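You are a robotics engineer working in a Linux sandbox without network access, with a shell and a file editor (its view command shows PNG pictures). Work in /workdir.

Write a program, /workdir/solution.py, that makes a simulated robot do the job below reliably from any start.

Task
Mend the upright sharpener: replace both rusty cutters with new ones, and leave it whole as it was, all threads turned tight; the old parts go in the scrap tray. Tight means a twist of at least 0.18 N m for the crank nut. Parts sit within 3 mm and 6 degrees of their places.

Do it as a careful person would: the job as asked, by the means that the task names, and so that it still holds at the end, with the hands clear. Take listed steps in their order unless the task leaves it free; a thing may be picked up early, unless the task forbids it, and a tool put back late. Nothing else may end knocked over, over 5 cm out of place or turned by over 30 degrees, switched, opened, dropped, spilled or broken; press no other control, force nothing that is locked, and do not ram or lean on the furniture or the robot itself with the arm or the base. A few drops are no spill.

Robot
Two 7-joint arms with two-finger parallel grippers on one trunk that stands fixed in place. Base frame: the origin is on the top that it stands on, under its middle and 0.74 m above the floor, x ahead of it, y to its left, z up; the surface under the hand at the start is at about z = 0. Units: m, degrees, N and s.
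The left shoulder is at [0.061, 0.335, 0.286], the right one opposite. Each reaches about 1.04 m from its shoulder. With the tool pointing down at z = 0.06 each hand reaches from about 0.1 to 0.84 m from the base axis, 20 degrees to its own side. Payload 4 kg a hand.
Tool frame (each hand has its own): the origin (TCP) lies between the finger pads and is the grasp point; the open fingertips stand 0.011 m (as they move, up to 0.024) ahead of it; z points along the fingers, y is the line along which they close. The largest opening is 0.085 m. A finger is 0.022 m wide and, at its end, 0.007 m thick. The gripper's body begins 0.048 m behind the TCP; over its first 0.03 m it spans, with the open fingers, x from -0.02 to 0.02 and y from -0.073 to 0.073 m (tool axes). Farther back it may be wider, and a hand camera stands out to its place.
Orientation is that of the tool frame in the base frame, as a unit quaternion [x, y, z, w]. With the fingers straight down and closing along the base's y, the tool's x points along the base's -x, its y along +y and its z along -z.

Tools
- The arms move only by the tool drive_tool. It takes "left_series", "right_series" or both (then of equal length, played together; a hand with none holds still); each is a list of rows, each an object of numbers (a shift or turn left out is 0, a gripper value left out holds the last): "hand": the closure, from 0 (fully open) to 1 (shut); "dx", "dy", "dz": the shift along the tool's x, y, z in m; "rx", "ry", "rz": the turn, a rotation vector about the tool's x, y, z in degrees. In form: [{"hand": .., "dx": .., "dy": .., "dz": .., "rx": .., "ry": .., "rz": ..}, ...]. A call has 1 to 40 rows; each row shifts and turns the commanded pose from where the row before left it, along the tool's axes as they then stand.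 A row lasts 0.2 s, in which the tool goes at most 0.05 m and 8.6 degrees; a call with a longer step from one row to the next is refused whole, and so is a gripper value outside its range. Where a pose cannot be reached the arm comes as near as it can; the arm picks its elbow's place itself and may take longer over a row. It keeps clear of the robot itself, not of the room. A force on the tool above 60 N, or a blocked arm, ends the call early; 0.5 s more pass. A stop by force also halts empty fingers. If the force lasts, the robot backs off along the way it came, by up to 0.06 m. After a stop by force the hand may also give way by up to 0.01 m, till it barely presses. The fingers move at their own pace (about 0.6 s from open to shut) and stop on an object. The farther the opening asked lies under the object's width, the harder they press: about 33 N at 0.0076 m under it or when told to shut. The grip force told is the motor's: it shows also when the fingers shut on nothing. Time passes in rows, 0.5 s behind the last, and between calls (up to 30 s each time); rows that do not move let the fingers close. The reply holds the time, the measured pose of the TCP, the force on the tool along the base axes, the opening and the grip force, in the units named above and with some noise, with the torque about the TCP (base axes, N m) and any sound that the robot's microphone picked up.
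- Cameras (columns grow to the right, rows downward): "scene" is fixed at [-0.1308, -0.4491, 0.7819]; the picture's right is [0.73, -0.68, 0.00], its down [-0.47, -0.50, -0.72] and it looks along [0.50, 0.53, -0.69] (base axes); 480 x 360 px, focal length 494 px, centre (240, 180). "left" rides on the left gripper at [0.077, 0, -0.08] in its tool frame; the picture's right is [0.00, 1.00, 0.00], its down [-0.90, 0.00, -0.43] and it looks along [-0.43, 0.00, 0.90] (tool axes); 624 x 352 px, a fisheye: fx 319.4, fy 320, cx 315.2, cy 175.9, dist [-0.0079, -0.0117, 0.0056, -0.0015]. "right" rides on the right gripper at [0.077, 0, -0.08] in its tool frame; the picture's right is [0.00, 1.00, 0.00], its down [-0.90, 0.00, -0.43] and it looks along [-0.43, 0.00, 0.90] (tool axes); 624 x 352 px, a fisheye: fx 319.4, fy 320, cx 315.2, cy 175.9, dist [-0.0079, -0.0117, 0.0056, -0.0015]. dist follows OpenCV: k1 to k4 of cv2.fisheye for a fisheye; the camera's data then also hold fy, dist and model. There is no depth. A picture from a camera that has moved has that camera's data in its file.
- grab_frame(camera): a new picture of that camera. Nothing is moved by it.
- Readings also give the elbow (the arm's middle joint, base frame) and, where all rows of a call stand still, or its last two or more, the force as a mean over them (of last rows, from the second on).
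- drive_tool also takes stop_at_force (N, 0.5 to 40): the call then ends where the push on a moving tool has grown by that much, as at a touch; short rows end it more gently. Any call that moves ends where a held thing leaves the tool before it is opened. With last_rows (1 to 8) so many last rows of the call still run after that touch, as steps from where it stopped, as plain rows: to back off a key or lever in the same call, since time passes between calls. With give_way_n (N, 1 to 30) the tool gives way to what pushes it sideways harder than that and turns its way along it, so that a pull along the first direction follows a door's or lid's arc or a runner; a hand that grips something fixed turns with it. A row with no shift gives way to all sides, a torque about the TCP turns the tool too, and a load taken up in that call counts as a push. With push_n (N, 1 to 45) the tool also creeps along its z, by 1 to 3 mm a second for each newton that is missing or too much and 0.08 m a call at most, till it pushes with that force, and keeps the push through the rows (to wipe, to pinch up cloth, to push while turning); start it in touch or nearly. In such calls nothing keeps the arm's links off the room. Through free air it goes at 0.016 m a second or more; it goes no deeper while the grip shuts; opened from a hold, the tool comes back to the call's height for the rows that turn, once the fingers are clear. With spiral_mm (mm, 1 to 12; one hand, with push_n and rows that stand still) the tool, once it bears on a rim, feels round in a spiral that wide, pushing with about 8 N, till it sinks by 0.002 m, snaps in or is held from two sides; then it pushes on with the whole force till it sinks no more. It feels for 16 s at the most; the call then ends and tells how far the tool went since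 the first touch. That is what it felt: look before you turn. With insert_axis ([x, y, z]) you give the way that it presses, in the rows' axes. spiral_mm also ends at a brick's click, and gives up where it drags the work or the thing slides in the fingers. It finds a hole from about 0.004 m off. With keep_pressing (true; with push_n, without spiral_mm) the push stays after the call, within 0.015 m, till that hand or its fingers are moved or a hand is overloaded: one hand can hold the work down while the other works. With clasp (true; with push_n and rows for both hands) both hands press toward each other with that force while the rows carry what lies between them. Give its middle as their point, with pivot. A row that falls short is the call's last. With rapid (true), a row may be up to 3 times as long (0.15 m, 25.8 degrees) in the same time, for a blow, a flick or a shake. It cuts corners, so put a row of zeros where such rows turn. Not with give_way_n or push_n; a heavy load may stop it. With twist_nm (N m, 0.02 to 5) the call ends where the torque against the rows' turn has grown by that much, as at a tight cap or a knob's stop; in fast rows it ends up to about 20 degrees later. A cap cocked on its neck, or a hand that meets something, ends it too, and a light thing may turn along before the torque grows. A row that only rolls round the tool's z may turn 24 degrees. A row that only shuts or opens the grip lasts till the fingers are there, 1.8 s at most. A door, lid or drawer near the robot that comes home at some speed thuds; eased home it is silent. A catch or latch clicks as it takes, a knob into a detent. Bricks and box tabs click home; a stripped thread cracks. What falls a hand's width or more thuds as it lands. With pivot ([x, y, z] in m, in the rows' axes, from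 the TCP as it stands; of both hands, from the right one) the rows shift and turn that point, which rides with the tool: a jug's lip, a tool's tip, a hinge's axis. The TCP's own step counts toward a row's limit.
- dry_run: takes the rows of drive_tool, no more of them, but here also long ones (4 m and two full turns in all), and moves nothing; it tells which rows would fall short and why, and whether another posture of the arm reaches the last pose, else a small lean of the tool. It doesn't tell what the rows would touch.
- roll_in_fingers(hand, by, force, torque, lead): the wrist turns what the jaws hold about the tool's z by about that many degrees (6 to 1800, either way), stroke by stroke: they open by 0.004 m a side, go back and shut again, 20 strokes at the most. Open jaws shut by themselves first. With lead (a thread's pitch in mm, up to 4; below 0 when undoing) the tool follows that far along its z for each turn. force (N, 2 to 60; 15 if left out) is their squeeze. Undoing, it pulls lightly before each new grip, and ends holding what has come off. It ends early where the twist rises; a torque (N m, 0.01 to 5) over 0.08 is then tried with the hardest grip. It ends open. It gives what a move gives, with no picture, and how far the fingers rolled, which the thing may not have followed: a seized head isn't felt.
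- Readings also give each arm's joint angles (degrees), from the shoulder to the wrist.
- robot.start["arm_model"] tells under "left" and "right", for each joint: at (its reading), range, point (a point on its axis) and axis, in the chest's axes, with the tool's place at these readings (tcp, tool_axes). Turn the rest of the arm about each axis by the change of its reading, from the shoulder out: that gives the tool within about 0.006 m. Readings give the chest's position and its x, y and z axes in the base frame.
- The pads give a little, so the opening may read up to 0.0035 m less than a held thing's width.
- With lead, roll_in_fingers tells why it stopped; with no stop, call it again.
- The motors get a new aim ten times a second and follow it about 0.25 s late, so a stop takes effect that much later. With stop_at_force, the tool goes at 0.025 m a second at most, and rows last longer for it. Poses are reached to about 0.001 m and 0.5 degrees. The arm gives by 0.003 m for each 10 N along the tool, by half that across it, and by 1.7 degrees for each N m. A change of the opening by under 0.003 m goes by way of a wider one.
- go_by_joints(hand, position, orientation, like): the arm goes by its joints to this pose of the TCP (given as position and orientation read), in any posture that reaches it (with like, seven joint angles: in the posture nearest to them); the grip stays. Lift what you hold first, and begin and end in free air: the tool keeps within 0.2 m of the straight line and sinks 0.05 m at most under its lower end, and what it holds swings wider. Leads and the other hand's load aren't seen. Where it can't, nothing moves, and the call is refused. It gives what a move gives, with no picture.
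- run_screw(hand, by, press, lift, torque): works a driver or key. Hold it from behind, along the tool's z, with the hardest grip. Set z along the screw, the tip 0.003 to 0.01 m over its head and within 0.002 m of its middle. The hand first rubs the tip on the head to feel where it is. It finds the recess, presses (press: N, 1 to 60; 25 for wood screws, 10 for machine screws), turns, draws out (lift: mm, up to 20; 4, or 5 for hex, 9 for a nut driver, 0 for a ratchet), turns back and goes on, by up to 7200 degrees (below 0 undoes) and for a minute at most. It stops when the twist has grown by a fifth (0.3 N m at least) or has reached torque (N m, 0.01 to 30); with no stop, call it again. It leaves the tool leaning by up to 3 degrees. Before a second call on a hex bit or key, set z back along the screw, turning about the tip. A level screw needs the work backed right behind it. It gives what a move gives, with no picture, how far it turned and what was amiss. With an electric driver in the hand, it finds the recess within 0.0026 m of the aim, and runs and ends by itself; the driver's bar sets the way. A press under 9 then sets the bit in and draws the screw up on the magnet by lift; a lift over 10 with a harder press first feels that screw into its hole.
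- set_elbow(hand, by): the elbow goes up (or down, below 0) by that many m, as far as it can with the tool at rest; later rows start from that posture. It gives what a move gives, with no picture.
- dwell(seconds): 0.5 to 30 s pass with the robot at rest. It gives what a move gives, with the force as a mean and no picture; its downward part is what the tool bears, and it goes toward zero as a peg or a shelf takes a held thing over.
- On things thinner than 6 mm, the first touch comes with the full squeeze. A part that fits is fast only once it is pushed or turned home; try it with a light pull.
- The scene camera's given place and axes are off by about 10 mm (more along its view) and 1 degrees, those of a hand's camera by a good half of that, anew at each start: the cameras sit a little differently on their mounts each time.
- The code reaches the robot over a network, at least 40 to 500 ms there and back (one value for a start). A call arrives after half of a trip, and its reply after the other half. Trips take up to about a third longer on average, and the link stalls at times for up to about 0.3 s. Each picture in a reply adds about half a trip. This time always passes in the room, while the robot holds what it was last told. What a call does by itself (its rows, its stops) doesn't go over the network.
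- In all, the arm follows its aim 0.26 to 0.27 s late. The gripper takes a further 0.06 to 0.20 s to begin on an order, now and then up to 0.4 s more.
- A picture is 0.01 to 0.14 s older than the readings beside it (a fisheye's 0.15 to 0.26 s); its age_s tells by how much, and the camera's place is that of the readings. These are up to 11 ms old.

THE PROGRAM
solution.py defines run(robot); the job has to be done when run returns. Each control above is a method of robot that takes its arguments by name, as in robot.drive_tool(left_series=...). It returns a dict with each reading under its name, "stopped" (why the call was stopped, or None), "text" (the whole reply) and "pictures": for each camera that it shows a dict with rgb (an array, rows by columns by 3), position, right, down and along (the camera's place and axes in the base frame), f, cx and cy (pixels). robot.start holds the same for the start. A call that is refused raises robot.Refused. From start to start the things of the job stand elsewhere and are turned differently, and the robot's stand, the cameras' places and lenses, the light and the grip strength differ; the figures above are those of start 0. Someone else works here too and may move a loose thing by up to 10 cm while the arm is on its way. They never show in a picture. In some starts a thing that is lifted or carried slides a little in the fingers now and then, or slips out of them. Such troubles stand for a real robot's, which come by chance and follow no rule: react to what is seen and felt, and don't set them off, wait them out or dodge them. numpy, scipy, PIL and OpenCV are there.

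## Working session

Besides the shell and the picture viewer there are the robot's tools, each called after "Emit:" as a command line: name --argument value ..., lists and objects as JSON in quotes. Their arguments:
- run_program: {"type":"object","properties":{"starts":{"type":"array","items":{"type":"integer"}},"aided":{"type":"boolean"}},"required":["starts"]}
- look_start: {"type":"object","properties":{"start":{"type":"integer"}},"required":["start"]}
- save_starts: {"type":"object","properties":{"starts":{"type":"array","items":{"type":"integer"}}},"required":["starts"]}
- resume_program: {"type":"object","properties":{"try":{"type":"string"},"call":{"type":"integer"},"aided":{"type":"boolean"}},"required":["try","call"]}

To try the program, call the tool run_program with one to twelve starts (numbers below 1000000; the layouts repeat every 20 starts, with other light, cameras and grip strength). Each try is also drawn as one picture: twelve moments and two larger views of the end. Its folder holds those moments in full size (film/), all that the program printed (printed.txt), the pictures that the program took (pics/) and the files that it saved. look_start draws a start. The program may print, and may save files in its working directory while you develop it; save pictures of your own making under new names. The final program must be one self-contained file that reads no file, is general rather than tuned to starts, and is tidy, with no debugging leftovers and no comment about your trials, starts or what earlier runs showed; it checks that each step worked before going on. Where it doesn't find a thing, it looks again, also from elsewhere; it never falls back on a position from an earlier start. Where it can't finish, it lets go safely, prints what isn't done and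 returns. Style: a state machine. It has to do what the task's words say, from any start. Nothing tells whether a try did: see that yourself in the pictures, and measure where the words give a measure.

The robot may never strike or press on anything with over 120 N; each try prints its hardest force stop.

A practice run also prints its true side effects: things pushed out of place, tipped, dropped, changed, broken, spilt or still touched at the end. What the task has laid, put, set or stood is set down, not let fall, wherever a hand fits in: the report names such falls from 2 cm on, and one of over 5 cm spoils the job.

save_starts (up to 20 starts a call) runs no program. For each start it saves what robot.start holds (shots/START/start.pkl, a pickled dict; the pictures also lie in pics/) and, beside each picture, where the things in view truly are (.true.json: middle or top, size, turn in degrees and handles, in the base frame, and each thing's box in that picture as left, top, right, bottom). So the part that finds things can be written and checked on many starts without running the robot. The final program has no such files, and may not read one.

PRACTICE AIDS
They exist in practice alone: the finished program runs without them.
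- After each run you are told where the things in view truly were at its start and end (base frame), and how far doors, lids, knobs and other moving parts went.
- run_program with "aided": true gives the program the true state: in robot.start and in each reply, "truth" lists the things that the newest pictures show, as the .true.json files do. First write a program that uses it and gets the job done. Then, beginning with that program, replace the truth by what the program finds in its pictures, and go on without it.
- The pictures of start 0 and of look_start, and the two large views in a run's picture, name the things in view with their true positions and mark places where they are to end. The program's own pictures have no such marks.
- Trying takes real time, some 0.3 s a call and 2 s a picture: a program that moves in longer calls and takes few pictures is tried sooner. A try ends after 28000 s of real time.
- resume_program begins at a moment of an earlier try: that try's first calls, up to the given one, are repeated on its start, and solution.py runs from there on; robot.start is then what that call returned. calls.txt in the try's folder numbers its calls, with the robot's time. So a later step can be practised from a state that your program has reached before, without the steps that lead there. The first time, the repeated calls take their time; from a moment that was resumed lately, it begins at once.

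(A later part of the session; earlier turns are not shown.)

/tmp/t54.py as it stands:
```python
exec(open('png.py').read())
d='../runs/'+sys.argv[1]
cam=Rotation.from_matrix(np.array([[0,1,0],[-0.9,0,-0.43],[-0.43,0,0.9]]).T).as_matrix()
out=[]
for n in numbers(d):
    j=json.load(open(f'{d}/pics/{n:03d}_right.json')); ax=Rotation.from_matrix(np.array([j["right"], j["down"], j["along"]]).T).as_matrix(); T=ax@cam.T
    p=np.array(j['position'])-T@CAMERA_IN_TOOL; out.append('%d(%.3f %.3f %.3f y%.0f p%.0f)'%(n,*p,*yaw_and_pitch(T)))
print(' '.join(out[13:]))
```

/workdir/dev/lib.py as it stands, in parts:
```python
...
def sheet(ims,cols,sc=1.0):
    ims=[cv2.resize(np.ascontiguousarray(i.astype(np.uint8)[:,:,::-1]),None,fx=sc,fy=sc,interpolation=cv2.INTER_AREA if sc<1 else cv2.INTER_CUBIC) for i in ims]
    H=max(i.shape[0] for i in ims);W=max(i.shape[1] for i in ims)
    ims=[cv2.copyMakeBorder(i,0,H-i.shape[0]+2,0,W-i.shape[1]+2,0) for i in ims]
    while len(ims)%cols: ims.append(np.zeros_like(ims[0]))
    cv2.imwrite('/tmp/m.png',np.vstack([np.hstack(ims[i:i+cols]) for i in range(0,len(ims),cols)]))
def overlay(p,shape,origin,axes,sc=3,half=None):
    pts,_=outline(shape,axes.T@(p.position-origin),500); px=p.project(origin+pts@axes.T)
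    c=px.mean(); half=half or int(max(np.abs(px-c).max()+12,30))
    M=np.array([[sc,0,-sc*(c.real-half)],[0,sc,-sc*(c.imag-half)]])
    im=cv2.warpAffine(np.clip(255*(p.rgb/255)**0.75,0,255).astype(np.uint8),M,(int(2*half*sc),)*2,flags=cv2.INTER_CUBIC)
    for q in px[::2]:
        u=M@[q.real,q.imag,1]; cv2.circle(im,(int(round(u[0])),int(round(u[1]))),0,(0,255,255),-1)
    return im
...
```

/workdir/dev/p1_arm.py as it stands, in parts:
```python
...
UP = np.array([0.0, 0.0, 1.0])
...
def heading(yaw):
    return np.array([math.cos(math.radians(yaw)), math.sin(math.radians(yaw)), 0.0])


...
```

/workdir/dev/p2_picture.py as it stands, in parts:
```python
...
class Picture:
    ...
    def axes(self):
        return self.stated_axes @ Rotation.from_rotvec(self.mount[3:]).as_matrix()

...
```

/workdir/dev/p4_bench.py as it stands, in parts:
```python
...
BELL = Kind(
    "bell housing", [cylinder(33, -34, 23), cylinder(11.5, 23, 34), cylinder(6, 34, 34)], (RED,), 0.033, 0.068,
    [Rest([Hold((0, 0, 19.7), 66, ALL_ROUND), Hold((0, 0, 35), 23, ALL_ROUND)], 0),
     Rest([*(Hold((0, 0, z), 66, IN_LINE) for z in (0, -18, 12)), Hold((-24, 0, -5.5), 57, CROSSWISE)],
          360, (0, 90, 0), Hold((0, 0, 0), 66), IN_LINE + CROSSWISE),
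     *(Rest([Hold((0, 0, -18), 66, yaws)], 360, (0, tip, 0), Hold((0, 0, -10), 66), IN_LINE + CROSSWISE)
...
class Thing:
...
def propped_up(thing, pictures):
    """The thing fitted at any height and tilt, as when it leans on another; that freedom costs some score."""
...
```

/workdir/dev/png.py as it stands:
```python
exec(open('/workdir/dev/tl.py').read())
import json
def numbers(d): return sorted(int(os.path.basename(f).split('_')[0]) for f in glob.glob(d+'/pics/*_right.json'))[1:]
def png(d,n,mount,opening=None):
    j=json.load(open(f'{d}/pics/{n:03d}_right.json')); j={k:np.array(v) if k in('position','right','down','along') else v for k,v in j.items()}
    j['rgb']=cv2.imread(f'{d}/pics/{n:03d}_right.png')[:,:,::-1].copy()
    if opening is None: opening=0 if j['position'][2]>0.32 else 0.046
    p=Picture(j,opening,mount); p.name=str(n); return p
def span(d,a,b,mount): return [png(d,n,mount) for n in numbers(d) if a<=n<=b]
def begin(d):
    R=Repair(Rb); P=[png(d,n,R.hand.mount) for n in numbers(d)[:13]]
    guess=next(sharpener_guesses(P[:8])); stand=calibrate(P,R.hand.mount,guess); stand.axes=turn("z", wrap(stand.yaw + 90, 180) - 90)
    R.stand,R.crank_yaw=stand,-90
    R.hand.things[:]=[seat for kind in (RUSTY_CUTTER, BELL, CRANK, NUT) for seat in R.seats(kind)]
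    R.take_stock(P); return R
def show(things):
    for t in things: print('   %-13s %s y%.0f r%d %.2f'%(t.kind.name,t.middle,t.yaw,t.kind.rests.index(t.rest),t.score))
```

Emit:
run_program --starts '[322,323,324,325,326,327,328,329,330,331,332,333]'

```text
start 322: the program ran to its end; ended at 985 s after 454 calls; force stops 0; side effects: none; picture: runs/039_start322/film.png
truly, at the start (base frame, m): new cutter middle [0.183, 0.246, 0.021], turned 118.0 degrees; new cutter middle [0.354, -0.048, 0.009], turned 4.0 degrees; bell housing middle [0.33, 0.03, 0.068], turned -90.0 degrees; crank middle [0.33, 0.003, 0.118], turned -90.0 degrees; crank nut middle [0.33, 0.03, 0.123], turned -90.0 degrees; scrap tray top [0.27, -0.215, 0.004], turned -90.0 degrees; leaflet middle [0.578, 0.084, 0.133], turned -79.0 degrees; scrap tray middle [0.27, -0.215, 0.015], turned -90.0 degrees; eraser plug middle [0.389, 0.373, 0.019], turned -90.0 degrees; eraser plug middle [0.347, 0.373, 0.019], turned -90.0 degrees; ferrule middle [0.389, 0.417, 0.017], turned -90.0 degrees; eraser plug middle [0.305, 0.373, 0.019], turned -90.0 degrees; ferrule middle [0.347, 0.417, 0.017], turned -90.0 degrees; cutter board middle [0.27, 0.2, 0.012], turned -90.0 degrees; ferrule middle [0.305, 0.417, 0.017], turned -90.0 degrees; tip board middle [0.305, 0.395, 0.006], turned -90.0 degrees
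truly, at the end (base frame, m): new cutter middle [0.33, 0.013, 0.061], turned 120.0 degrees; new cutter middle [0.33, 0.047, 0.061], turned -2.0 degrees; bell housing middle [0.33, 0.03, 0.068], turned -90.0 degrees; crank middle [0.331, 0.003, 0.118], turned -89.0 degrees; crank nut middle [0.33, 0.03, 0.123], turned 64.0 degrees; rusty cutter middle [0.246, -0.226, 0.025], turned 180.0 degrees; rusty cutter middle [0.295, -0.219, 0.025], turned -45.0 degrees; scrap tray top [0.27, -0.215, 0.004], turned -90.0 degrees; scrap tray middle [0.27, -0.215, 0.015], turned -90.0 degrees; leaflet middle [0.589, 0.62, 0.133], turned -90.0 degrees; ferrule middle [0.389, 0.417, 0.017], turned -90.0 degrees; ferrule middle [0.347, 0.417, 0.017], turned -90.0 degrees; jumbo pencil middle [0.389, 0.84, 0.077], turned -40.0 degrees; jumbo pencil middle [0.347, 0.84, 0.077], turned -90.0 degrees; ferrule middle [0.305, 0.417, 0.017], turned -90.0 degrees; jumbo pencil middle [0.305, 0.84, 0.077], turned 10.0 degrees
The sharpener is mended.

start 323: the program ran to its end; ended at 1069 s after 504 calls; force stops 0; side effects: none; picture: runs/039_start323/film.png
truly, at the start (base frame, m): new cutter middle [0.306, 0.215, 0.021], turned -146.0 degrees; new cutter middle [0.236, 0.189, 0.021], turned -109.0 degrees; bell housing middle [0.33, -0.07, 0.068], turned -90.0 degrees; crank middle [0.33, -0.097, 0.118], turned -90.0 degrees; crank nut middle [0.33, -0.07, 0.123], turned -90.0 degrees; scrap tray top [0.27, -0.315, 0.004], turned -90.0 degrees; cutter board middle [0.27, 0.1, 0.012], turned -90.0 degrees; eraser plug middle [0.347, 0.273, 0.019], turned -90.0 degrees; eraser plug middle [0.389, 0.273, 0.019], turned -90.0 degrees; scrap tray middle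 [0.27, -0.315, 0.015], turned -90.0 degrees; leaflet middle [0.606, -0.006, 0.133], turned -90.0 degrees; eraser plug middle [0.305, 0.273, 0.019], turned -90.0 degrees; eraser plug middle [0.263, 0.273, 0.019], turned -90.0 degrees; ferrule middle [0.347, 0.317, 0.017], turned -90.0 degrees; ferrule middle [0.389, 0.317, 0.017], turned -90.0 degrees; tip board middle [0.305, 0.295, 0.006], turned -90.0 degrees
truly, at the end (base frame, m): new cutter middle [0.33, -0.052, 0.061], turned -84.0 degrees; new cutter middle [0.33, -0.088, 0.061], turned -154.0 degrees; bell housing middle [0.33, -0.07, 0.068], turned -90.0 degrees; crank middle [0.33, -0.097, 0.117], turned -90.0 degrees; crank nut middle [0.33, -0.07, 0.123], turned 86.0 degrees; rusty cutter middle [0.295, -0.296, 0.025], turned -180.0 degrees; rusty cutter middle [0.294, -0.36, 0.025], turned -60.0 degrees; scrap tray top [0.27, -0.315, 0.004], turned -90.0 degrees; scrap tray middle [0.27, -0.315, 0.015], turned -90.0 degrees; jumbo pencil middle [0.389, 0.74, 0.077], turned -40.0 degrees; jumbo pencil middle [0.347, 0.74, 0.077], turned -90.0 degrees; leaflet middle [0.589, 0.52, 0.133], turned -90.0 degrees; jumbo pencil middle [0.305, 0.74, 0.077], turned 10.0 degrees; jumbo pencil middle [0.263, 0.74, 0.077], turned -15.0 degrees; jumbo pencil middle [0.221, 0.74, 0.077], turned -65.0 degrees; jumbo pencil block middle [0.305, 0.74, 0.016], turned -90.0 degrees
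Trouble while fitting the new cutters: the new cutter slipped from the fingers
The sharpener is mended.

start 324: the program ran to its end; ended at 894 s after 398 calls; force stops 0; side effects: none; picture: runs/039_start324/film.png
truly, at the start (base frame, m): new cutter middle [0.231, 0.256, 0.021], turned 173.0 degrees; new cutter middle [0.203, -0.006, 0.021], turned 166.0 degrees; bell housing middle [0.33, -0.02, 0.068], turned -90.0 degrees; crank middle [0.33, -0.047, 0.118], turned -90.0 degrees; crank nut middle [0.33, -0.02, 0.123], turned -90.0 degrees; scrap tray top [0.27, -0.265, 0.004], turned -90.0 degrees; leaflet middle [0.533, -0.112, 0.133], turned -74.0 degrees; scrap tray middle [0.27, -0.265, 0.015], turned -90.0 degrees; cutter board middle [0.27, 0.15, 0.012], turned -90.0 degrees
truly, at the end (base frame, m): new cutter middle [0.33, -0.003, 0.061], turned -52.0 degrees; new cutter middle [0.33, -0.038, 0.061], turned 90.0 degrees; bell housing middle [0.33, -0.02, 0.068], turned -89.0 degrees; crank middle [0.33, -0.047, 0.117], turned -90.0 degrees; crank nut middle [0.33, -0.02, 0.123], turned 63.0 degrees; rusty cutter middle [0.248, -0.244, 0.025], turned -180.0 degrees; rusty cutter middle [0.295, -0.293, 0.025], turned -45.0 degrees; scrap tray top [0.27, -0.265, 0.004], turned -90.0 degrees; scrap tray middle [0.27, -0.265, 0.015], turned -90.0 degrees; leaflet middle [0.533, -0.112, 0.133], turned -74.0 degrees; leaflet middle [0.589, 0.57, 0.133], turned -90.0 degrees; jumbo pencil middle [0.389, 0.79, 0.077], turned -40.0 degrees; jumbo pencil middle [0.347, 0.79, 0.077], turned -90.0 degrees; jumbo pencil middle [0.305, 0.79, 0.077], turned 10.0 degrees; jumbo pencil middle [0.263, 0.79, 0.077], turned -15.0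 degrees; jumbo pencil middle [0.221, 0.79, 0.077], turned -65.0 degrees
The sharpener is mended.

start 325: the program ran to its end; ended at 1461 s after 741 calls; force stops 0; side effects: none; picture: runs/039_start325/film.png
truly, at the start (base frame, m): new cutter middle [0.178, 0.077, 0.021], turned 135.0 degrees; new cutter middle [0.323, 0.163, 0.021], turned -49.0 degrees; bell housing middle [0.28, 0.03, 0.068], turned -90.0 degrees; crank middle [0.28, 0.003, 0.118], turned -90.0 degrees; crank nut middle [0.28, 0.03, 0.123], turned -90.0 degrees; scrap tray top [0.22, -0.215, 0.004], turned -90.0 degrees; leaflet middle [0.544, 0.087, 0.133], turned -83.0 degrees; scrap tray middle [0.22, -0.215, 0.015], turned -90.0 degrees; cutter board middle [0.22, 0.2, 0.012], turned -90.0 degrees; eraser plug middle [0.339, 0.373, 0.019], turned -90.0 degrees; eraser plug middle [0.297, 0.373, 0.019], turned -90.0 degrees; eraser plug middle [0.255, 0.373, 0.019], turned -90.0 degrees; eraser plug middle [0.213, 0.373, 0.019], turned -90.0 degrees; ferrule middle [0.339, 0.417, 0.017], turned -90.0 degrees; ferrule middle [0.297, 0.417, 0.017], turned -90.0 degrees
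truly, at the end (base frame, m): new cutter middle [0.178, 0.077, 0.021], turned 135.0 degrees; new cutter middle [0.323, 0.163, 0.021], turned -49.0 degrees; bell housing middle [0.269, 0.026, 0.106], turned -101.0 degrees; crank middle [0.121, 0.117, 0.016], turned -91.0 degrees; crank nut middle [0.372, -0.121, 0.008], turned 77.0 degrees; rusty cutter middle [0.28, 0.013, 0.061], turned -90.0 degrees; scrap tray top [0.22, -0.215, 0.004], turned -90.0 degrees; leaflet middle [0.539, 0.62, 0.133], turned -90.0 degrees; ferrule middle [0.339, 0.417, 0.017], turned -90.0 degrees; jumbo pencil middle [0.339, 0.84, 0.077], turned -40.0 degrees; ferrule middle [0.297, 0.417, 0.017], turned -90.0 degrees; jumbo pencil middle [0.297, 0.84, 0.077], turned -90.0 degrees; eraser plug middle [0.339, 0.373, 0.019], turned -90.0 degrees; ferrule middle [0.255, 0.417, 0.017], turned -90.0 degrees; eraser plug middle [0.297, 0.373, 0.019], turned -90.0 degrees; jumbo pencil middle [0.255, 0.84, 0.077], turned 10.0 degrees
Trouble while taking off the bell housing: the bell housing slipped from the fingers
Trouble while taking off the bell housing: the rusty cutter is not seen in its seat
Trouble while taking off the bell housing: the rusty cutter is not seen in its seat
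Trouble while taking off the bell housing: the rusty cutter is not seen in its seat
Trouble while taking off the bell housing: the rusty cutter is not seen in its seat
Trouble while taking off the bell housing: the rusty cutter is not seen in its seat
Trouble while taking off the bell housing: the rusty cutter is not seen in its seat
Trouble while taking off the bell housing: the rusty cutter is not seen in its seat
Trouble while taking off the bell housing: the rusty cutter is not seen in its seat
Trouble while taking off the bell housing: the rusty cutter is not seen in its seat
Trouble while taking off the bell housing: the rusty cutter is not seen in its seat
Not done: taking off the bell housing; putting the rusty cutters in the scrap tray; fitting the new cutters; fitting the bell housing; fitting the crank; fitting and tightening the crank nut; the last check

start 326: the program ran to its end; ended at 1106 s after 507 calls; force stops 0; side effects: none; picture: runs/039_start326/film.png
truly, at the start (base frame, m): new cutter middle [0.251, 0.194, 0.021], turned 47.0 degrees; new cutter middle [0.175, 0.082, 0.021], turned 33.0 degrees; bell housing middle [0.28, -0.02, 0.068], turned -90.0 degrees; crank middle [0.28, -0.047, 0.118], turned -90.0 degrees; crank nut middle [0.28, -0.02, 0.123], turned -90.0 degrees; scrap tray top [0.22, -0.265, 0.004], turned -90.0 degrees; leaflet middle [0.556, -0.082, 0.133], turned -89.0 degrees; eraser plug middle [0.339, 0.323, 0.019], turned -90.0 degrees; eraser plug middle [0.297, 0.323, 0.019], turned -90.0 degrees; ferrule middle [0.339, 0.367, 0.017], turned -90.0 degrees; scrap tray middle [0.22, -0.265, 0.015], turned -90.0 degrees; eraser plug middle [0.255, 0.323, 0.019], turned -90.0 degrees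; cutter board middle [0.217, 0.174, 0.012], turned -59.0 degrees; ferrule middle [0.297, 0.367, 0.017], turned -90.0 degrees; tip board middle [0.255, 0.345, 0.006], turned -90.0 degrees; ferrule middle [0.255, 0.367, 0.017], turned -90.0 degrees
truly, at the end (base frame, m): new cutter middle [0.28, -0.037, 0.061], turned -20.0 degrees; new cutter middle [0.28, -0.002, 0.061], turned -35.0 degrees; bell housing middle [0.28, -0.02, 0.068], turned -90.0 degrees; crank middle [0.28, -0.047, 0.117], turned -90.0 degrees; crank nut middle [0.28, -0.02, 0.123], turned 63.0 degrees; rusty cutter middle [0.245, -0.309, 0.025], turned -150.0 degrees; rusty cutter middle [0.244, -0.23, 0.025], turned 0.0 degrees; scrap tray top [0.22, -0.265, 0.004], turned -90.0 degrees; scrap tray middle [0.22, -0.265, 0.015], turned -90.0 degrees; leaflet middle [0.539, 0.57, 0.133], turned -90.0 degrees; leaflet middle [0.556, -0.082, 0.133], turned -89.0 degrees; jumbo pencil middle [0.339, 0.79, 0.077], turned -40.0 degrees; jumbo pencil middle [0.297, 0.79, 0.077], turned -90.0 degrees; jumbo pencil middle [0.255, 0.79, 0.077], turned 10.0 degrees; jumbo pencil middle [0.213, 0.79, 0.077], turned -15.0 degrees; ferrule middle [0.339, 0.367, 0.017], turned -90.0 degrees
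Trouble while fitting the new cutters: the new cutter slipped from the fingers
The sharpener is mended.

start 327: the program ran to its end; ended at 901 s after 411 calls; force stops 0; side effects: none; picture: runs/039_start327/film.png
truly, at the start (base frame, m): new cutter middle [0.162, 0.013, 0.021], turned 47.0 degrees; new cutter middle [0.184, -0.101, 0.021], turned 41.0 degrees; bell housing middle [0.28, -0.07, 0.068], turned -90.0 degrees; crank middle [0.28, -0.097, 0.118], turned -90.0 degrees; crank nut middle [0.28, -0.07, 0.123], turned -90.0 degrees; scrap tray top [0.22, -0.315, 0.004], turned -90.0 degrees; leaflet middle [0.504, -0.107, 0.133], turned -83.0 degrees; scrap tray middle [0.22, -0.315, 0.015], turned -90.0 degrees; cutter board middle [0.22, 0.1, 0.012], turned -90.0 degrees; eraser plug middle [0.339, 0.273, 0.019], turned -90.0 degrees
truly, at the end (base frame, m): new cutter middle [0.28, -0.052, 0.061], turned 2.0 degrees; new cutter middle [0.28, -0.087, 0.061], turned -50.0 degrees; bell housing middle [0.28, -0.07, 0.068], turned -89.0 degrees; crank middle [0.28, -0.097, 0.117], turned -91.0 degrees; crank nut middle [0.28, -0.07, 0.123], turned 63.0 degrees; rusty cutter middle [0.244, -0.36, 0.025], turned 165.0 degrees; rusty cutter middle [0.243, -0.272, 0.025], turned 15.0 degrees; scrap tray top [0.22, -0.315, 0.004], turned -90.0 degrees; scrap tray middle [0.22, -0.315, 0.015], turned -90.0 degrees; leaflet middle [0.504, -0.107, 0.133], turned -83.0 degrees; leaflet middle [0.539, 0.52, 0.133], turned -90.0 degrees; jumbo pencil middle [0.339, 0.74, 0.077], turned -40.0 degrees; jumbo pencil middle [0.297, 0.74, 0.077], turned -90.0 degrees; jumbo pencil block middle [0.255, 0.74, 0.016], turned -90.0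 degrees; ferrule middle [0.339, 0.317, 0.017], turned -90.0 degrees; ferrule middle [0.297, 0.317, 0.017], turned -90.0 degrees
The sharpener is mended.

start 328: the program ran to its end; ended at 870 s after 392 calls; force stops 0; side effects: none; picture: runs/039_start328/film.png
truly, at the start (base frame, m): new cutter middle [0.318, 0.096, 0.021], turned -136.0 degrees; new cutter middle [0.34, -0.273, 0.021], turned 105.0 degrees; bell housing middle [0.33, -0.17, 0.068], turned -90.0 degrees; crank middle [0.33, -0.197, 0.118], turned -90.0 degrees; crank nut middle [0.33, -0.17, 0.123], turned -90.0 degrees; scrap tray top [0.27, -0.415, 0.004], turned -90.0 degrees; leaflet middle [0.513, -0.299, 0.133], turned -92.0 degrees; scrap tray middle [0.27, -0.415, 0.015], turned -90.0 degrees; cutter board middle [0.27, 0.0, 0.012], turned -90.0 degrees; eraser plug middle [0.389, 0.173, 0.019], turned -90.0 degrees
truly, at the end (base frame, m): new cutter middle [0.33, -0.153, 0.061], turned 0.0 degrees; new cutter middle [0.33, -0.187, 0.061], turned 59.0 degrees; bell housing middle [0.33, -0.17, 0.068], turned -90.0 degrees; crank middle [0.33, -0.197, 0.117], turned -91.0 degrees; crank nut middle [0.33, -0.17, 0.123], turned 92.0 degrees; rusty cutter middle [0.248, -0.459, 0.025], turned -180.0 degrees; rusty cutter middle [0.294, -0.459, 0.025], turned -90.0 degrees; scrap tray top [0.27, -0.415, 0.004], turned -90.0 degrees; leaflet middle [0.513, -0.299, 0.133], turned -92.0 degrees; scrap tray middle [0.27, -0.415, 0.015], turned -90.0 degrees; jumbo pencil middle [0.389, 0.64, 0.077], turned -40.0 degrees; jumbo pencil middle [0.347, 0.64, 0.077], turned -90.0 degrees; jumbo pencil middle [0.305, 0.64, 0.077], turned 10.0 degrees;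 jumbo pencil middle [0.263, 0.64, 0.077], turned -15.0 degrees; jumbo pencil middle [0.221, 0.64, 0.077], turned -65.0 degrees; jumbo pencil block middle [0.305, 0.64, 0.016], turned -90.0 degrees
The sharpener is mended.

start 329: the program ran to its end; ended at 1095 s after 502 calls; force stops 0; side effects: none; picture: runs/039_start329/film.png
truly, at the start (base frame, m): new cutter middle [0.18, -0.097, 0.021], turned 76.0 degrees; new cutter middle [0.173, 0.006, 0.009], turned 3.0 degrees; bell housing middle [0.28, -0.07, 0.068], turned -90.0 degrees; crank middle [0.28, -0.097, 0.118], turned -90.0 degrees; crank nut middle [0.28, -0.07, 0.123], turned -90.0 degrees; scrap tray top [0.22, -0.315, 0.004], turned -90.0 degrees; leaflet middle [0.475, -0.164, 0.133], turned -84.0 degrees
truly, at the end (base frame, m): new cutter middle [0.28, -0.087, 0.061], turned -15.0 degrees; new cutter middle [0.28, -0.053, 0.061], turned 34.0 degrees; bell housing middle [0.28, -0.07, 0.068], turned -90.0 degrees; crank middle [0.28, -0.097, 0.118], turned -91.0 degrees; crank nut middle [0.28, -0.07, 0.123], turned 63.0 degrees; rusty cutter middle [0.246, -0.359, 0.025], turned -180.0 degrees; rusty cutter middle [0.245, -0.294, 0.025], turned 15.0 degrees; scrap tray top [0.22, -0.315, 0.004], turned -90.0 degrees; leaflet middle [0.475, -0.164, 0.133], turned -84.0 degrees; scrap tray middle [0.22, -0.315, 0.015], turned -90.0 degrees; leaflet middle [0.539, 0.52, 0.133], turned -90.0 degrees; ferrule middle [0.339, 0.317, 0.017], turned -90.0 degrees; ferrule middle [0.297, 0.317, 0.017], turned -90.0 degrees; ferrule middle [0.255, 0.317, 0.017], turned -90.0 degrees
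The sharpener is mended.

start 330: the program ran to its end; ended at 868 s after 396 calls; force stops 0; side effects: none; picture: runs/039_start330/film.png
truly, at the start (base frame, m): new cutter middle [0.384, 0.143, 0.021], turned -11.0 degrees; new cutter middle [0.422, 0.026, 0.021], turned -13.0 degrees; bell housing middle [0.33, 0.08, 0.068], turned -90.0 degrees; crank middle [0.33, 0.053, 0.118], turned -90.0 degrees; crank nut middle [0.33, 0.08, 0.123], turned -90.0 degrees; scrap tray top [0.27, -0.165, 0.004], turned -90.0 degrees; leaflet middle [0.588, -0.02, 0.133], turned -91.0 degrees; scrap tray middle [0.27, -0.165, 0.015], turned -90.0 degrees; eraser plug middle [0.389, 0.423, 0.019], turned -90.0 degrees; eraser plug middle [0.347, 0.423, 0.019], turned -90.0 degrees; ferrule middle [0.389, 0.467, 0.017], turned -90.0 degrees; cutter board middle [0.27, 0.25, 0.012], turned -90.0 degrees; eraser plug middle [0.305, 0.423, 0.019], turned -90.0 degrees; ferrule middle [0.347, 0.467, 0.017], turned -90.0 degrees; tip board middle [0.305, 0.445, 0.006], turned -90.0 degrees; eraser plug middle [0.263, 0.423, 0.019], turned -90.0 degrees
truly, at the end (base frame, m): new cutter middle [0.33, 0.097, 0.061], turned -24.0 degrees; new cutter middle [0.33, 0.062, 0.061], turned -28.0 degrees; bell housing middle [0.33, 0.08, 0.068], turned -89.0 degrees; crank middle [0.33, 0.053, 0.117], turned -91.0 degrees; crank nut middle [0.33, 0.08, 0.123], turned 65.0 degrees; rusty cutter middle [0.246, -0.183, 0.025], turned 180.0 degrees; rusty cutter middle [0.294, -0.186, 0.025], turned -45.0 degrees; scrap tray top [0.27, -0.165, 0.004], turned -90.0 degrees; scrap tray middle [0.27, -0.165, 0.015], turned -90.0 degrees; leaflet middle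 [0.589, 0.67, 0.133], turned -90.0 degrees; ferrule middle [0.389, 0.467, 0.017], turned -90.0 degrees; ferrule middle [0.347, 0.467, 0.017], turned -90.0 degrees; ferrule middle [0.305, 0.467, 0.017], turned -90.0 degrees; eraser plug middle [0.389, 0.423, 0.019], turned -90.0 degrees; eraser plug middle [0.347, 0.423, 0.019], turned -90.0 degrees; ferrule middle [0.263, 0.467, 0.017], turned -90.0 degrees
The sharpener is mended.

start 331: the program ran to its end; ended at 866 s after 393 calls; force stops 0; side effects: none; picture: runs/039_start331/film.png
truly, at the start (base frame, m): new cutter middle [0.27, 0.119, 0.021], turned -34.0 degrees; new cutter middle [0.346, 0.085, 0.021], turned -71.0 degrees; bell housing middle [0.28, -0.07, 0.068], turned -90.0 degrees; crank middle [0.28, -0.097, 0.118], turned -90.0 degrees; crank nut middle [0.28, -0.07, 0.123], turned -90.0 degrees; scrap tray top [0.22, -0.315, 0.004], turned -90.0 degrees; leaflet middle [0.511, 0.029, 0.133], turned -84.0 degrees; scrap tray middle [0.22, -0.315, 0.015], turned -90.0 degrees
truly, at the end (base frame, m): new cutter middle [0.28, -0.087, 0.061], turned -109.0 degrees; new cutter middle [0.28, -0.053, 0.061], turned -126.0 degrees; bell housing middle [0.28, -0.07, 0.068], turned -91.0 degrees; crank middle [0.279, -0.097, 0.118], turned -92.0 degrees; crank nut middle [0.28, -0.07, 0.123], turned 64.0 degrees; rusty cutter middle [0.244, -0.359, 0.025], turned -180.0 degrees; rusty cutter middle [0.245, -0.27, 0.025], turned 15.0 degrees; scrap tray top [0.22, -0.315, 0.004], turned -90.0 degrees; scrap tray middle [0.22, -0.315, 0.015], turned -90.0 degrees; leaflet middle [0.539, 0.52, 0.133], turned -90.0 degrees; jumbo pencil middle [0.339, 0.74, 0.077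], turned -40.0 degrees; jumbo pencil middle [0.297, 0.74, 0.077], turned -90.0 degrees; jumbo pencil middle [0.255, 0.74, 0.077], turned 10.0 degrees; jumbo pencil middle [0.213, 0.74, 0.077], turned -15.0 degrees; leaflet middle [0.511, 0.029, 0.133], turned -84.0 degrees; jumbo pencil middle [0.171, 0.74, 0.077], turned -65.0 degrees
The sharpener is mended.

start 332: the program ran to its end; ended at 1082 s after 516 calls; force stops 0; side effects: none; picture: runs/039_start332/film.png
truly, at the start (base frame, m): new cutter middle [0.325, 0.099, 0.021], turned 21.0 degrees; new cutter middle [0.332, 0.145, 0.021], turned -29.0 degrees; bell housing middle [0.33, 0.03, 0.068], turned -90.0 degrees; crank middle [0.33, 0.003, 0.118], turned -90.0 degrees; crank nut middle [0.33, 0.03, 0.123], turned -90.0 degrees; scrap tray top [0.27, -0.215, 0.004], turned -90.0 degrees; leaflet middle [0.498, 0.06, 0.133], turned -92.0 degrees; eraser plug middle [0.389, 0.373, 0.019], turned -90.0 degrees; eraser plug middle [0.347, 0.373, 0.019], turned -90.0 degrees; cutter board middle [0.27, 0.2, 0.012], turned -90.0 degrees; eraser plug middle [0.305, 0.373, 0.019], turned -90.0 degrees; scrap tray middle [0.27, -0.215, 0.015], turned -90.0 degrees; ferrule middle [0.389, 0.417, 0.017], turned -90.0 degrees; ferrule middle [0.347, 0.417, 0.017], turned -90.0 degrees; eraser plug middle [0.263, 0.373, 0.019], turned -90.0 degrees; tip board middle [0.305, 0.395, 0.006], turned -90.0 degrees
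truly, at the end (base frame, m): new cutter middle [0.33, 0.012, 0.061], turned -13.0 degrees; new cutter middle [0.33, 0.048, 0.061], turned -90.0 degrees; bell housing middle [0.33, 0.03, 0.068], turned -90.0 degrees; crank middle [0.33, 0.003, 0.117], turned -89.0 degrees; crank nut middle [0.33, 0.03, 0.123], turned 63.0 degrees; rusty cutter middle [0.295, -0.252, 0.025], turned 179.0 degrees; rusty cutter middle [0.294, -0.171, 0.025], turned -45.0 degrees; scrap tray top [0.27, -0.215, 0.004], turned -90.0 degrees; scrap tray middle [0.27, -0.215, 0.015], turned -90.0 degrees; leaflet middle [0.589, 0.62, 0.133], turned -90.0 degrees; ferrule middle [0.389, 0.417, 0.017], turned -90.0 degrees; ferrule middle [0.347, 0.417, 0.017], turned -90.0 degrees; jumbo pencil middle [0.389, 0.84, 0.077], turned -40.0 degrees; jumbo pencil middle [0.347, 0.84, 0.077], turned -90.0 degrees; ferrule middle [0.305, 0.417, 0.017], turned -90.0 degrees; jumbo pencil middle [0.305, 0.84, 0.077], turned 10.0 degrees
Trouble while taking off the bell housing: the bell housing slipped from the fingers
Trouble while fitting the crank: the crank slipped from the fingers
The sharpener is mended.

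start 333: the program ran to its end; ended at 1156 s after 533 calls; force stops 0; side effects: none; picture: runs/039_start333/film.png
truly, at the start (base frame, m): new cutter middle [0.193, 0.155, 0.021], turned -136.0 degrees; new cutter middle [0.309, 0.266, 0.021], turned 154.0 degrees; bell housing middle [0.33, -0.02, 0.068], turned -90.0 degrees; crank middle [0.33, -0.047, 0.118], turned -90.0 degrees; crank nut middle [0.33, -0.02, 0.123], turned -90.0 degrees; scrap tray top [0.27, -0.265, 0.004], turned -90.0 degrees; leaflet middle [0.561, -0.004, 0.133], turned -75.0 degrees; scrap tray middle [0.27, -0.265, 0.015], turned -90.0 degrees; cutter board middle [0.27, 0.15, 0.012], turned -90.0 degrees; eraser plug middle [0.347, 0.323, 0.019], turned -90.0 degrees; eraser plug middle [0.389, 0.323, 0.019], turned -90.0 degrees; eraser plug middle [0.305, 0.323, 0.019], turned -90.0 degrees; eraser plug middle [0.263, 0.323, 0.019], turned -90.0 degrees; eraser plug middle [0.221, 0.323, 0.019], turned -90.0 degrees; ferrule middle [0.347, 0.367, 0.017], turned -90.0 degrees; tip board middle [0.305, 0.345, 0.006], turned -90.0 degrees
truly, at the end (base frame, m): new cutter middle [0.33, -0.003, 0.061], turned -71.0 degrees; new cutter middle [0.33, -0.038, 0.061], turned 63.0 degrees; bell housing middle [0.33, -0.02, 0.068], turned -90.0 degrees; crank middle [0.33, -0.047, 0.117], turned -90.0 degrees; crank nut middle [0.33, -0.02, 0.123], turned 71.0 degrees; rusty cutter middle [0.294, -0.237, 0.025], turned -180.0 degrees; rusty cutter middle [0.294, -0.302, 0.025], turned -45.0 degrees; scrap tray top [0.27, -0.265, 0.004], turned -90.0 degrees; scrap tray middle [0.27, -0.265, 0.015], turned -90.0 degrees; leaflet middle [0.589, 0.57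, 0.133], turned -90.0 degrees; jumbo pencil middle [0.389, 0.79, 0.077], turned -40.0 degrees; jumbo pencil middle [0.347, 0.79, 0.077], turned -90.0 degrees; jumbo pencil middle [0.305, 0.79, 0.077], turned 10.0 degrees; jumbo pencil middle [0.263, 0.79, 0.077], turned -15.0 degrees; leaflet middle [0.561, -0.004, 0.133], turned -75.0 degrees; jumbo pencil middle [0.221, 0.79, 0.077], turned -65.0 degrees
Trouble while fitting the new cutters: the new cutter slipped from the fingers
The sharpener is mended.
```

```bash
cd /workdir/dev; grep -n go_by ../runs/039_start325/calls.txt | head -5; python3 /tmp/t54.py 039_start325 | cut -c1-1100; cat > /tmp/t59.py <<'P'
exec(open('png.py').read())
d='../runs/039_start325'; R=begin(d); H=R.hand
def dump(k): pickle.dump(dict(things=[(t.kind.name,t.middle,t.axes) for t in H.things],mount=H.mount,clutter=H.clutter),open(d+'/k_%03d.pkl'%k,'wb'))
dump(13); N=numbers(d); P=[png(d,n,H.mount,0 if i<8 else .046) for i,n in enumerate(N[15:28])]
ims=[]
t0=time.time()
T=[propped_up(Thing(BELL,R.stand.middle+0.1*UP+0.01*heading(a),Rotation.from_rotvec(tilt*heading(a+90),degrees=True).as_matrix()),P) for a in range(0,360,60) for tilt in (-12,0,12)]
print(time.time()-t0)
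for t in T: print(t.middle,t.axes[:,2],round(t.score,2))
t=max(T,key=lambda t:t.score)
V=P[8:]
sheet([v.rgb[:,130:490] for v in V]+[cv2.resize(overlay(v,BELL.shape,t.middle,t.axes,sc=1.5),(352,352)) for v in V],5)
P
python3 /tmp/t59.py
```

```text
1:1 3.7 s go_by_joints
3:3 7.9 s go_by_joints
123:123 312.2 s go_by_joints
174:174 405.9 s go_by_joints
192:192 445.6 s go_by_joints
128(0.374 -0.120 0.063 y-89 p-0) 143(0.121 0.143 0.065 y-89 p-0) 156(0.397 -0.361 0.280 y-50 p0) 160(0.399 -0.279 0.279 y-170 p0) 163(0.359 -0.060 0.260 y-180 p0) 166(0.337 0.182 0.260 y-180 p0) 169(0.248 0.211 0.260 y-140 p-0) 172(0.257 0.140 0.248 y-0 p15) 176(0.297 -0.049 0.248 y-10 p15) 179(0.317 -0.259 0.241 y-60 p20) 182(0.281 0.028 0.174 y-11 p-0) 185(0.280 0.029 0.174 y-91 p-0) 188(0.280 0.030 0.174 y-171 p-0) 192(0.280 0.029 0.174 y-251 p-0) 195(0.315 -0.013 0.172 y-50 p15) 199(0.242 -0.312 0.175 y-63 p22) 202(0.242 -0.309 0.176 y-143 p-22) 205(0.242 -0.311 0.174 y-223 p-22) 212(0.280 0.029 0.174 y-11 p-0) 215(0.280 0.030 0.175 y-91 p0) 219(0.280 0.030 0.174 y-171 p0) 222(0.280 0.030 0.175 y-251 p0) 225(0.316 -0.011 0.173 y-50 p15) 231(0.422 -0.410 0.279 y-50 p0) 235(0.423 -0.329 0.279 y-170 p0) 238(0.382 -0.110 0.258 y-180 p0) 241(0.365 0.132 0.258 y-180 p0) 244(0.273 0.159 0.257 y-140 p-0) 247(0.283 0.090 0.248 y-0 p15) 250(0.324 -0.099 0.248 y-10 p15) 254(0.343 -0.310 0.240 y-60 p20) 257(0.281 0.030 0.173 y-11 p0) 260(0.281 0.030 0.173 y-91 p-0) 263(0.281 0.029 0.173 y-17
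7.556385517120361
[0.2844 0.0271 0.0912] [-0.1996 -0.0914  0.9756] 0.08
[0.2797 0.0259 0.1031] [ 0.872  -0.0549  0.4865] 0.11
[0.2797 0.0242 0.1038] [ 0.8538 -0.2043  0.4788] 0.1
[0.2705 0.0257 0.1056] [-0.5951 -0.089   0.7987] 0.43
[0.2705 0.0256 0.1057] [-0.5959 -0.0844  0.7986] 0.43
[0.274 0.029 0.111] [0.461  0.3553 0.8132] 0.09
[0.2704 0.026  0.1057] [-0.5909 -0.096   0.801 ] 0.43
[0.2706 0.0257 0.1055] [-0.5994 -0.0884  0.7956] 0.43
[0.2705 0.0258 0.106 ] [-0.5961 -0.0901  0.7978] 0.42
[0.2707 0.0258 0.1056] [-0.603  -0.0933  0.7923] 0.43
[0.2706 0.0257 0.1056] [-0.601  -0.0866  0.7946] 0.43
[0.2705 0.0258 0.1056] [-0.5946 -0.0933  0.7986] 0.43
[0.2704 0.0259 0.1054] [-0.5929 -0.0924  0.8   ] 0.43
[0.2706 0.0256 0.1056] [-0.5975 -0.0823  0.7976] 0.43
[0.2704 0.0259 0.1058] [-0.5927 -0.0947  0.7999] 0.43
[0.2705 0.0256 0.1053] [-0.5958 -0.0783  0.7993] 0.43
[0.2808 0.0207 0.087 ] [ 0.7191 -0.3252  0.6141] 0.1
[0.2705 0.0257 0.1057] [-0.5994 -0.0854  0.7959] 0.43
```

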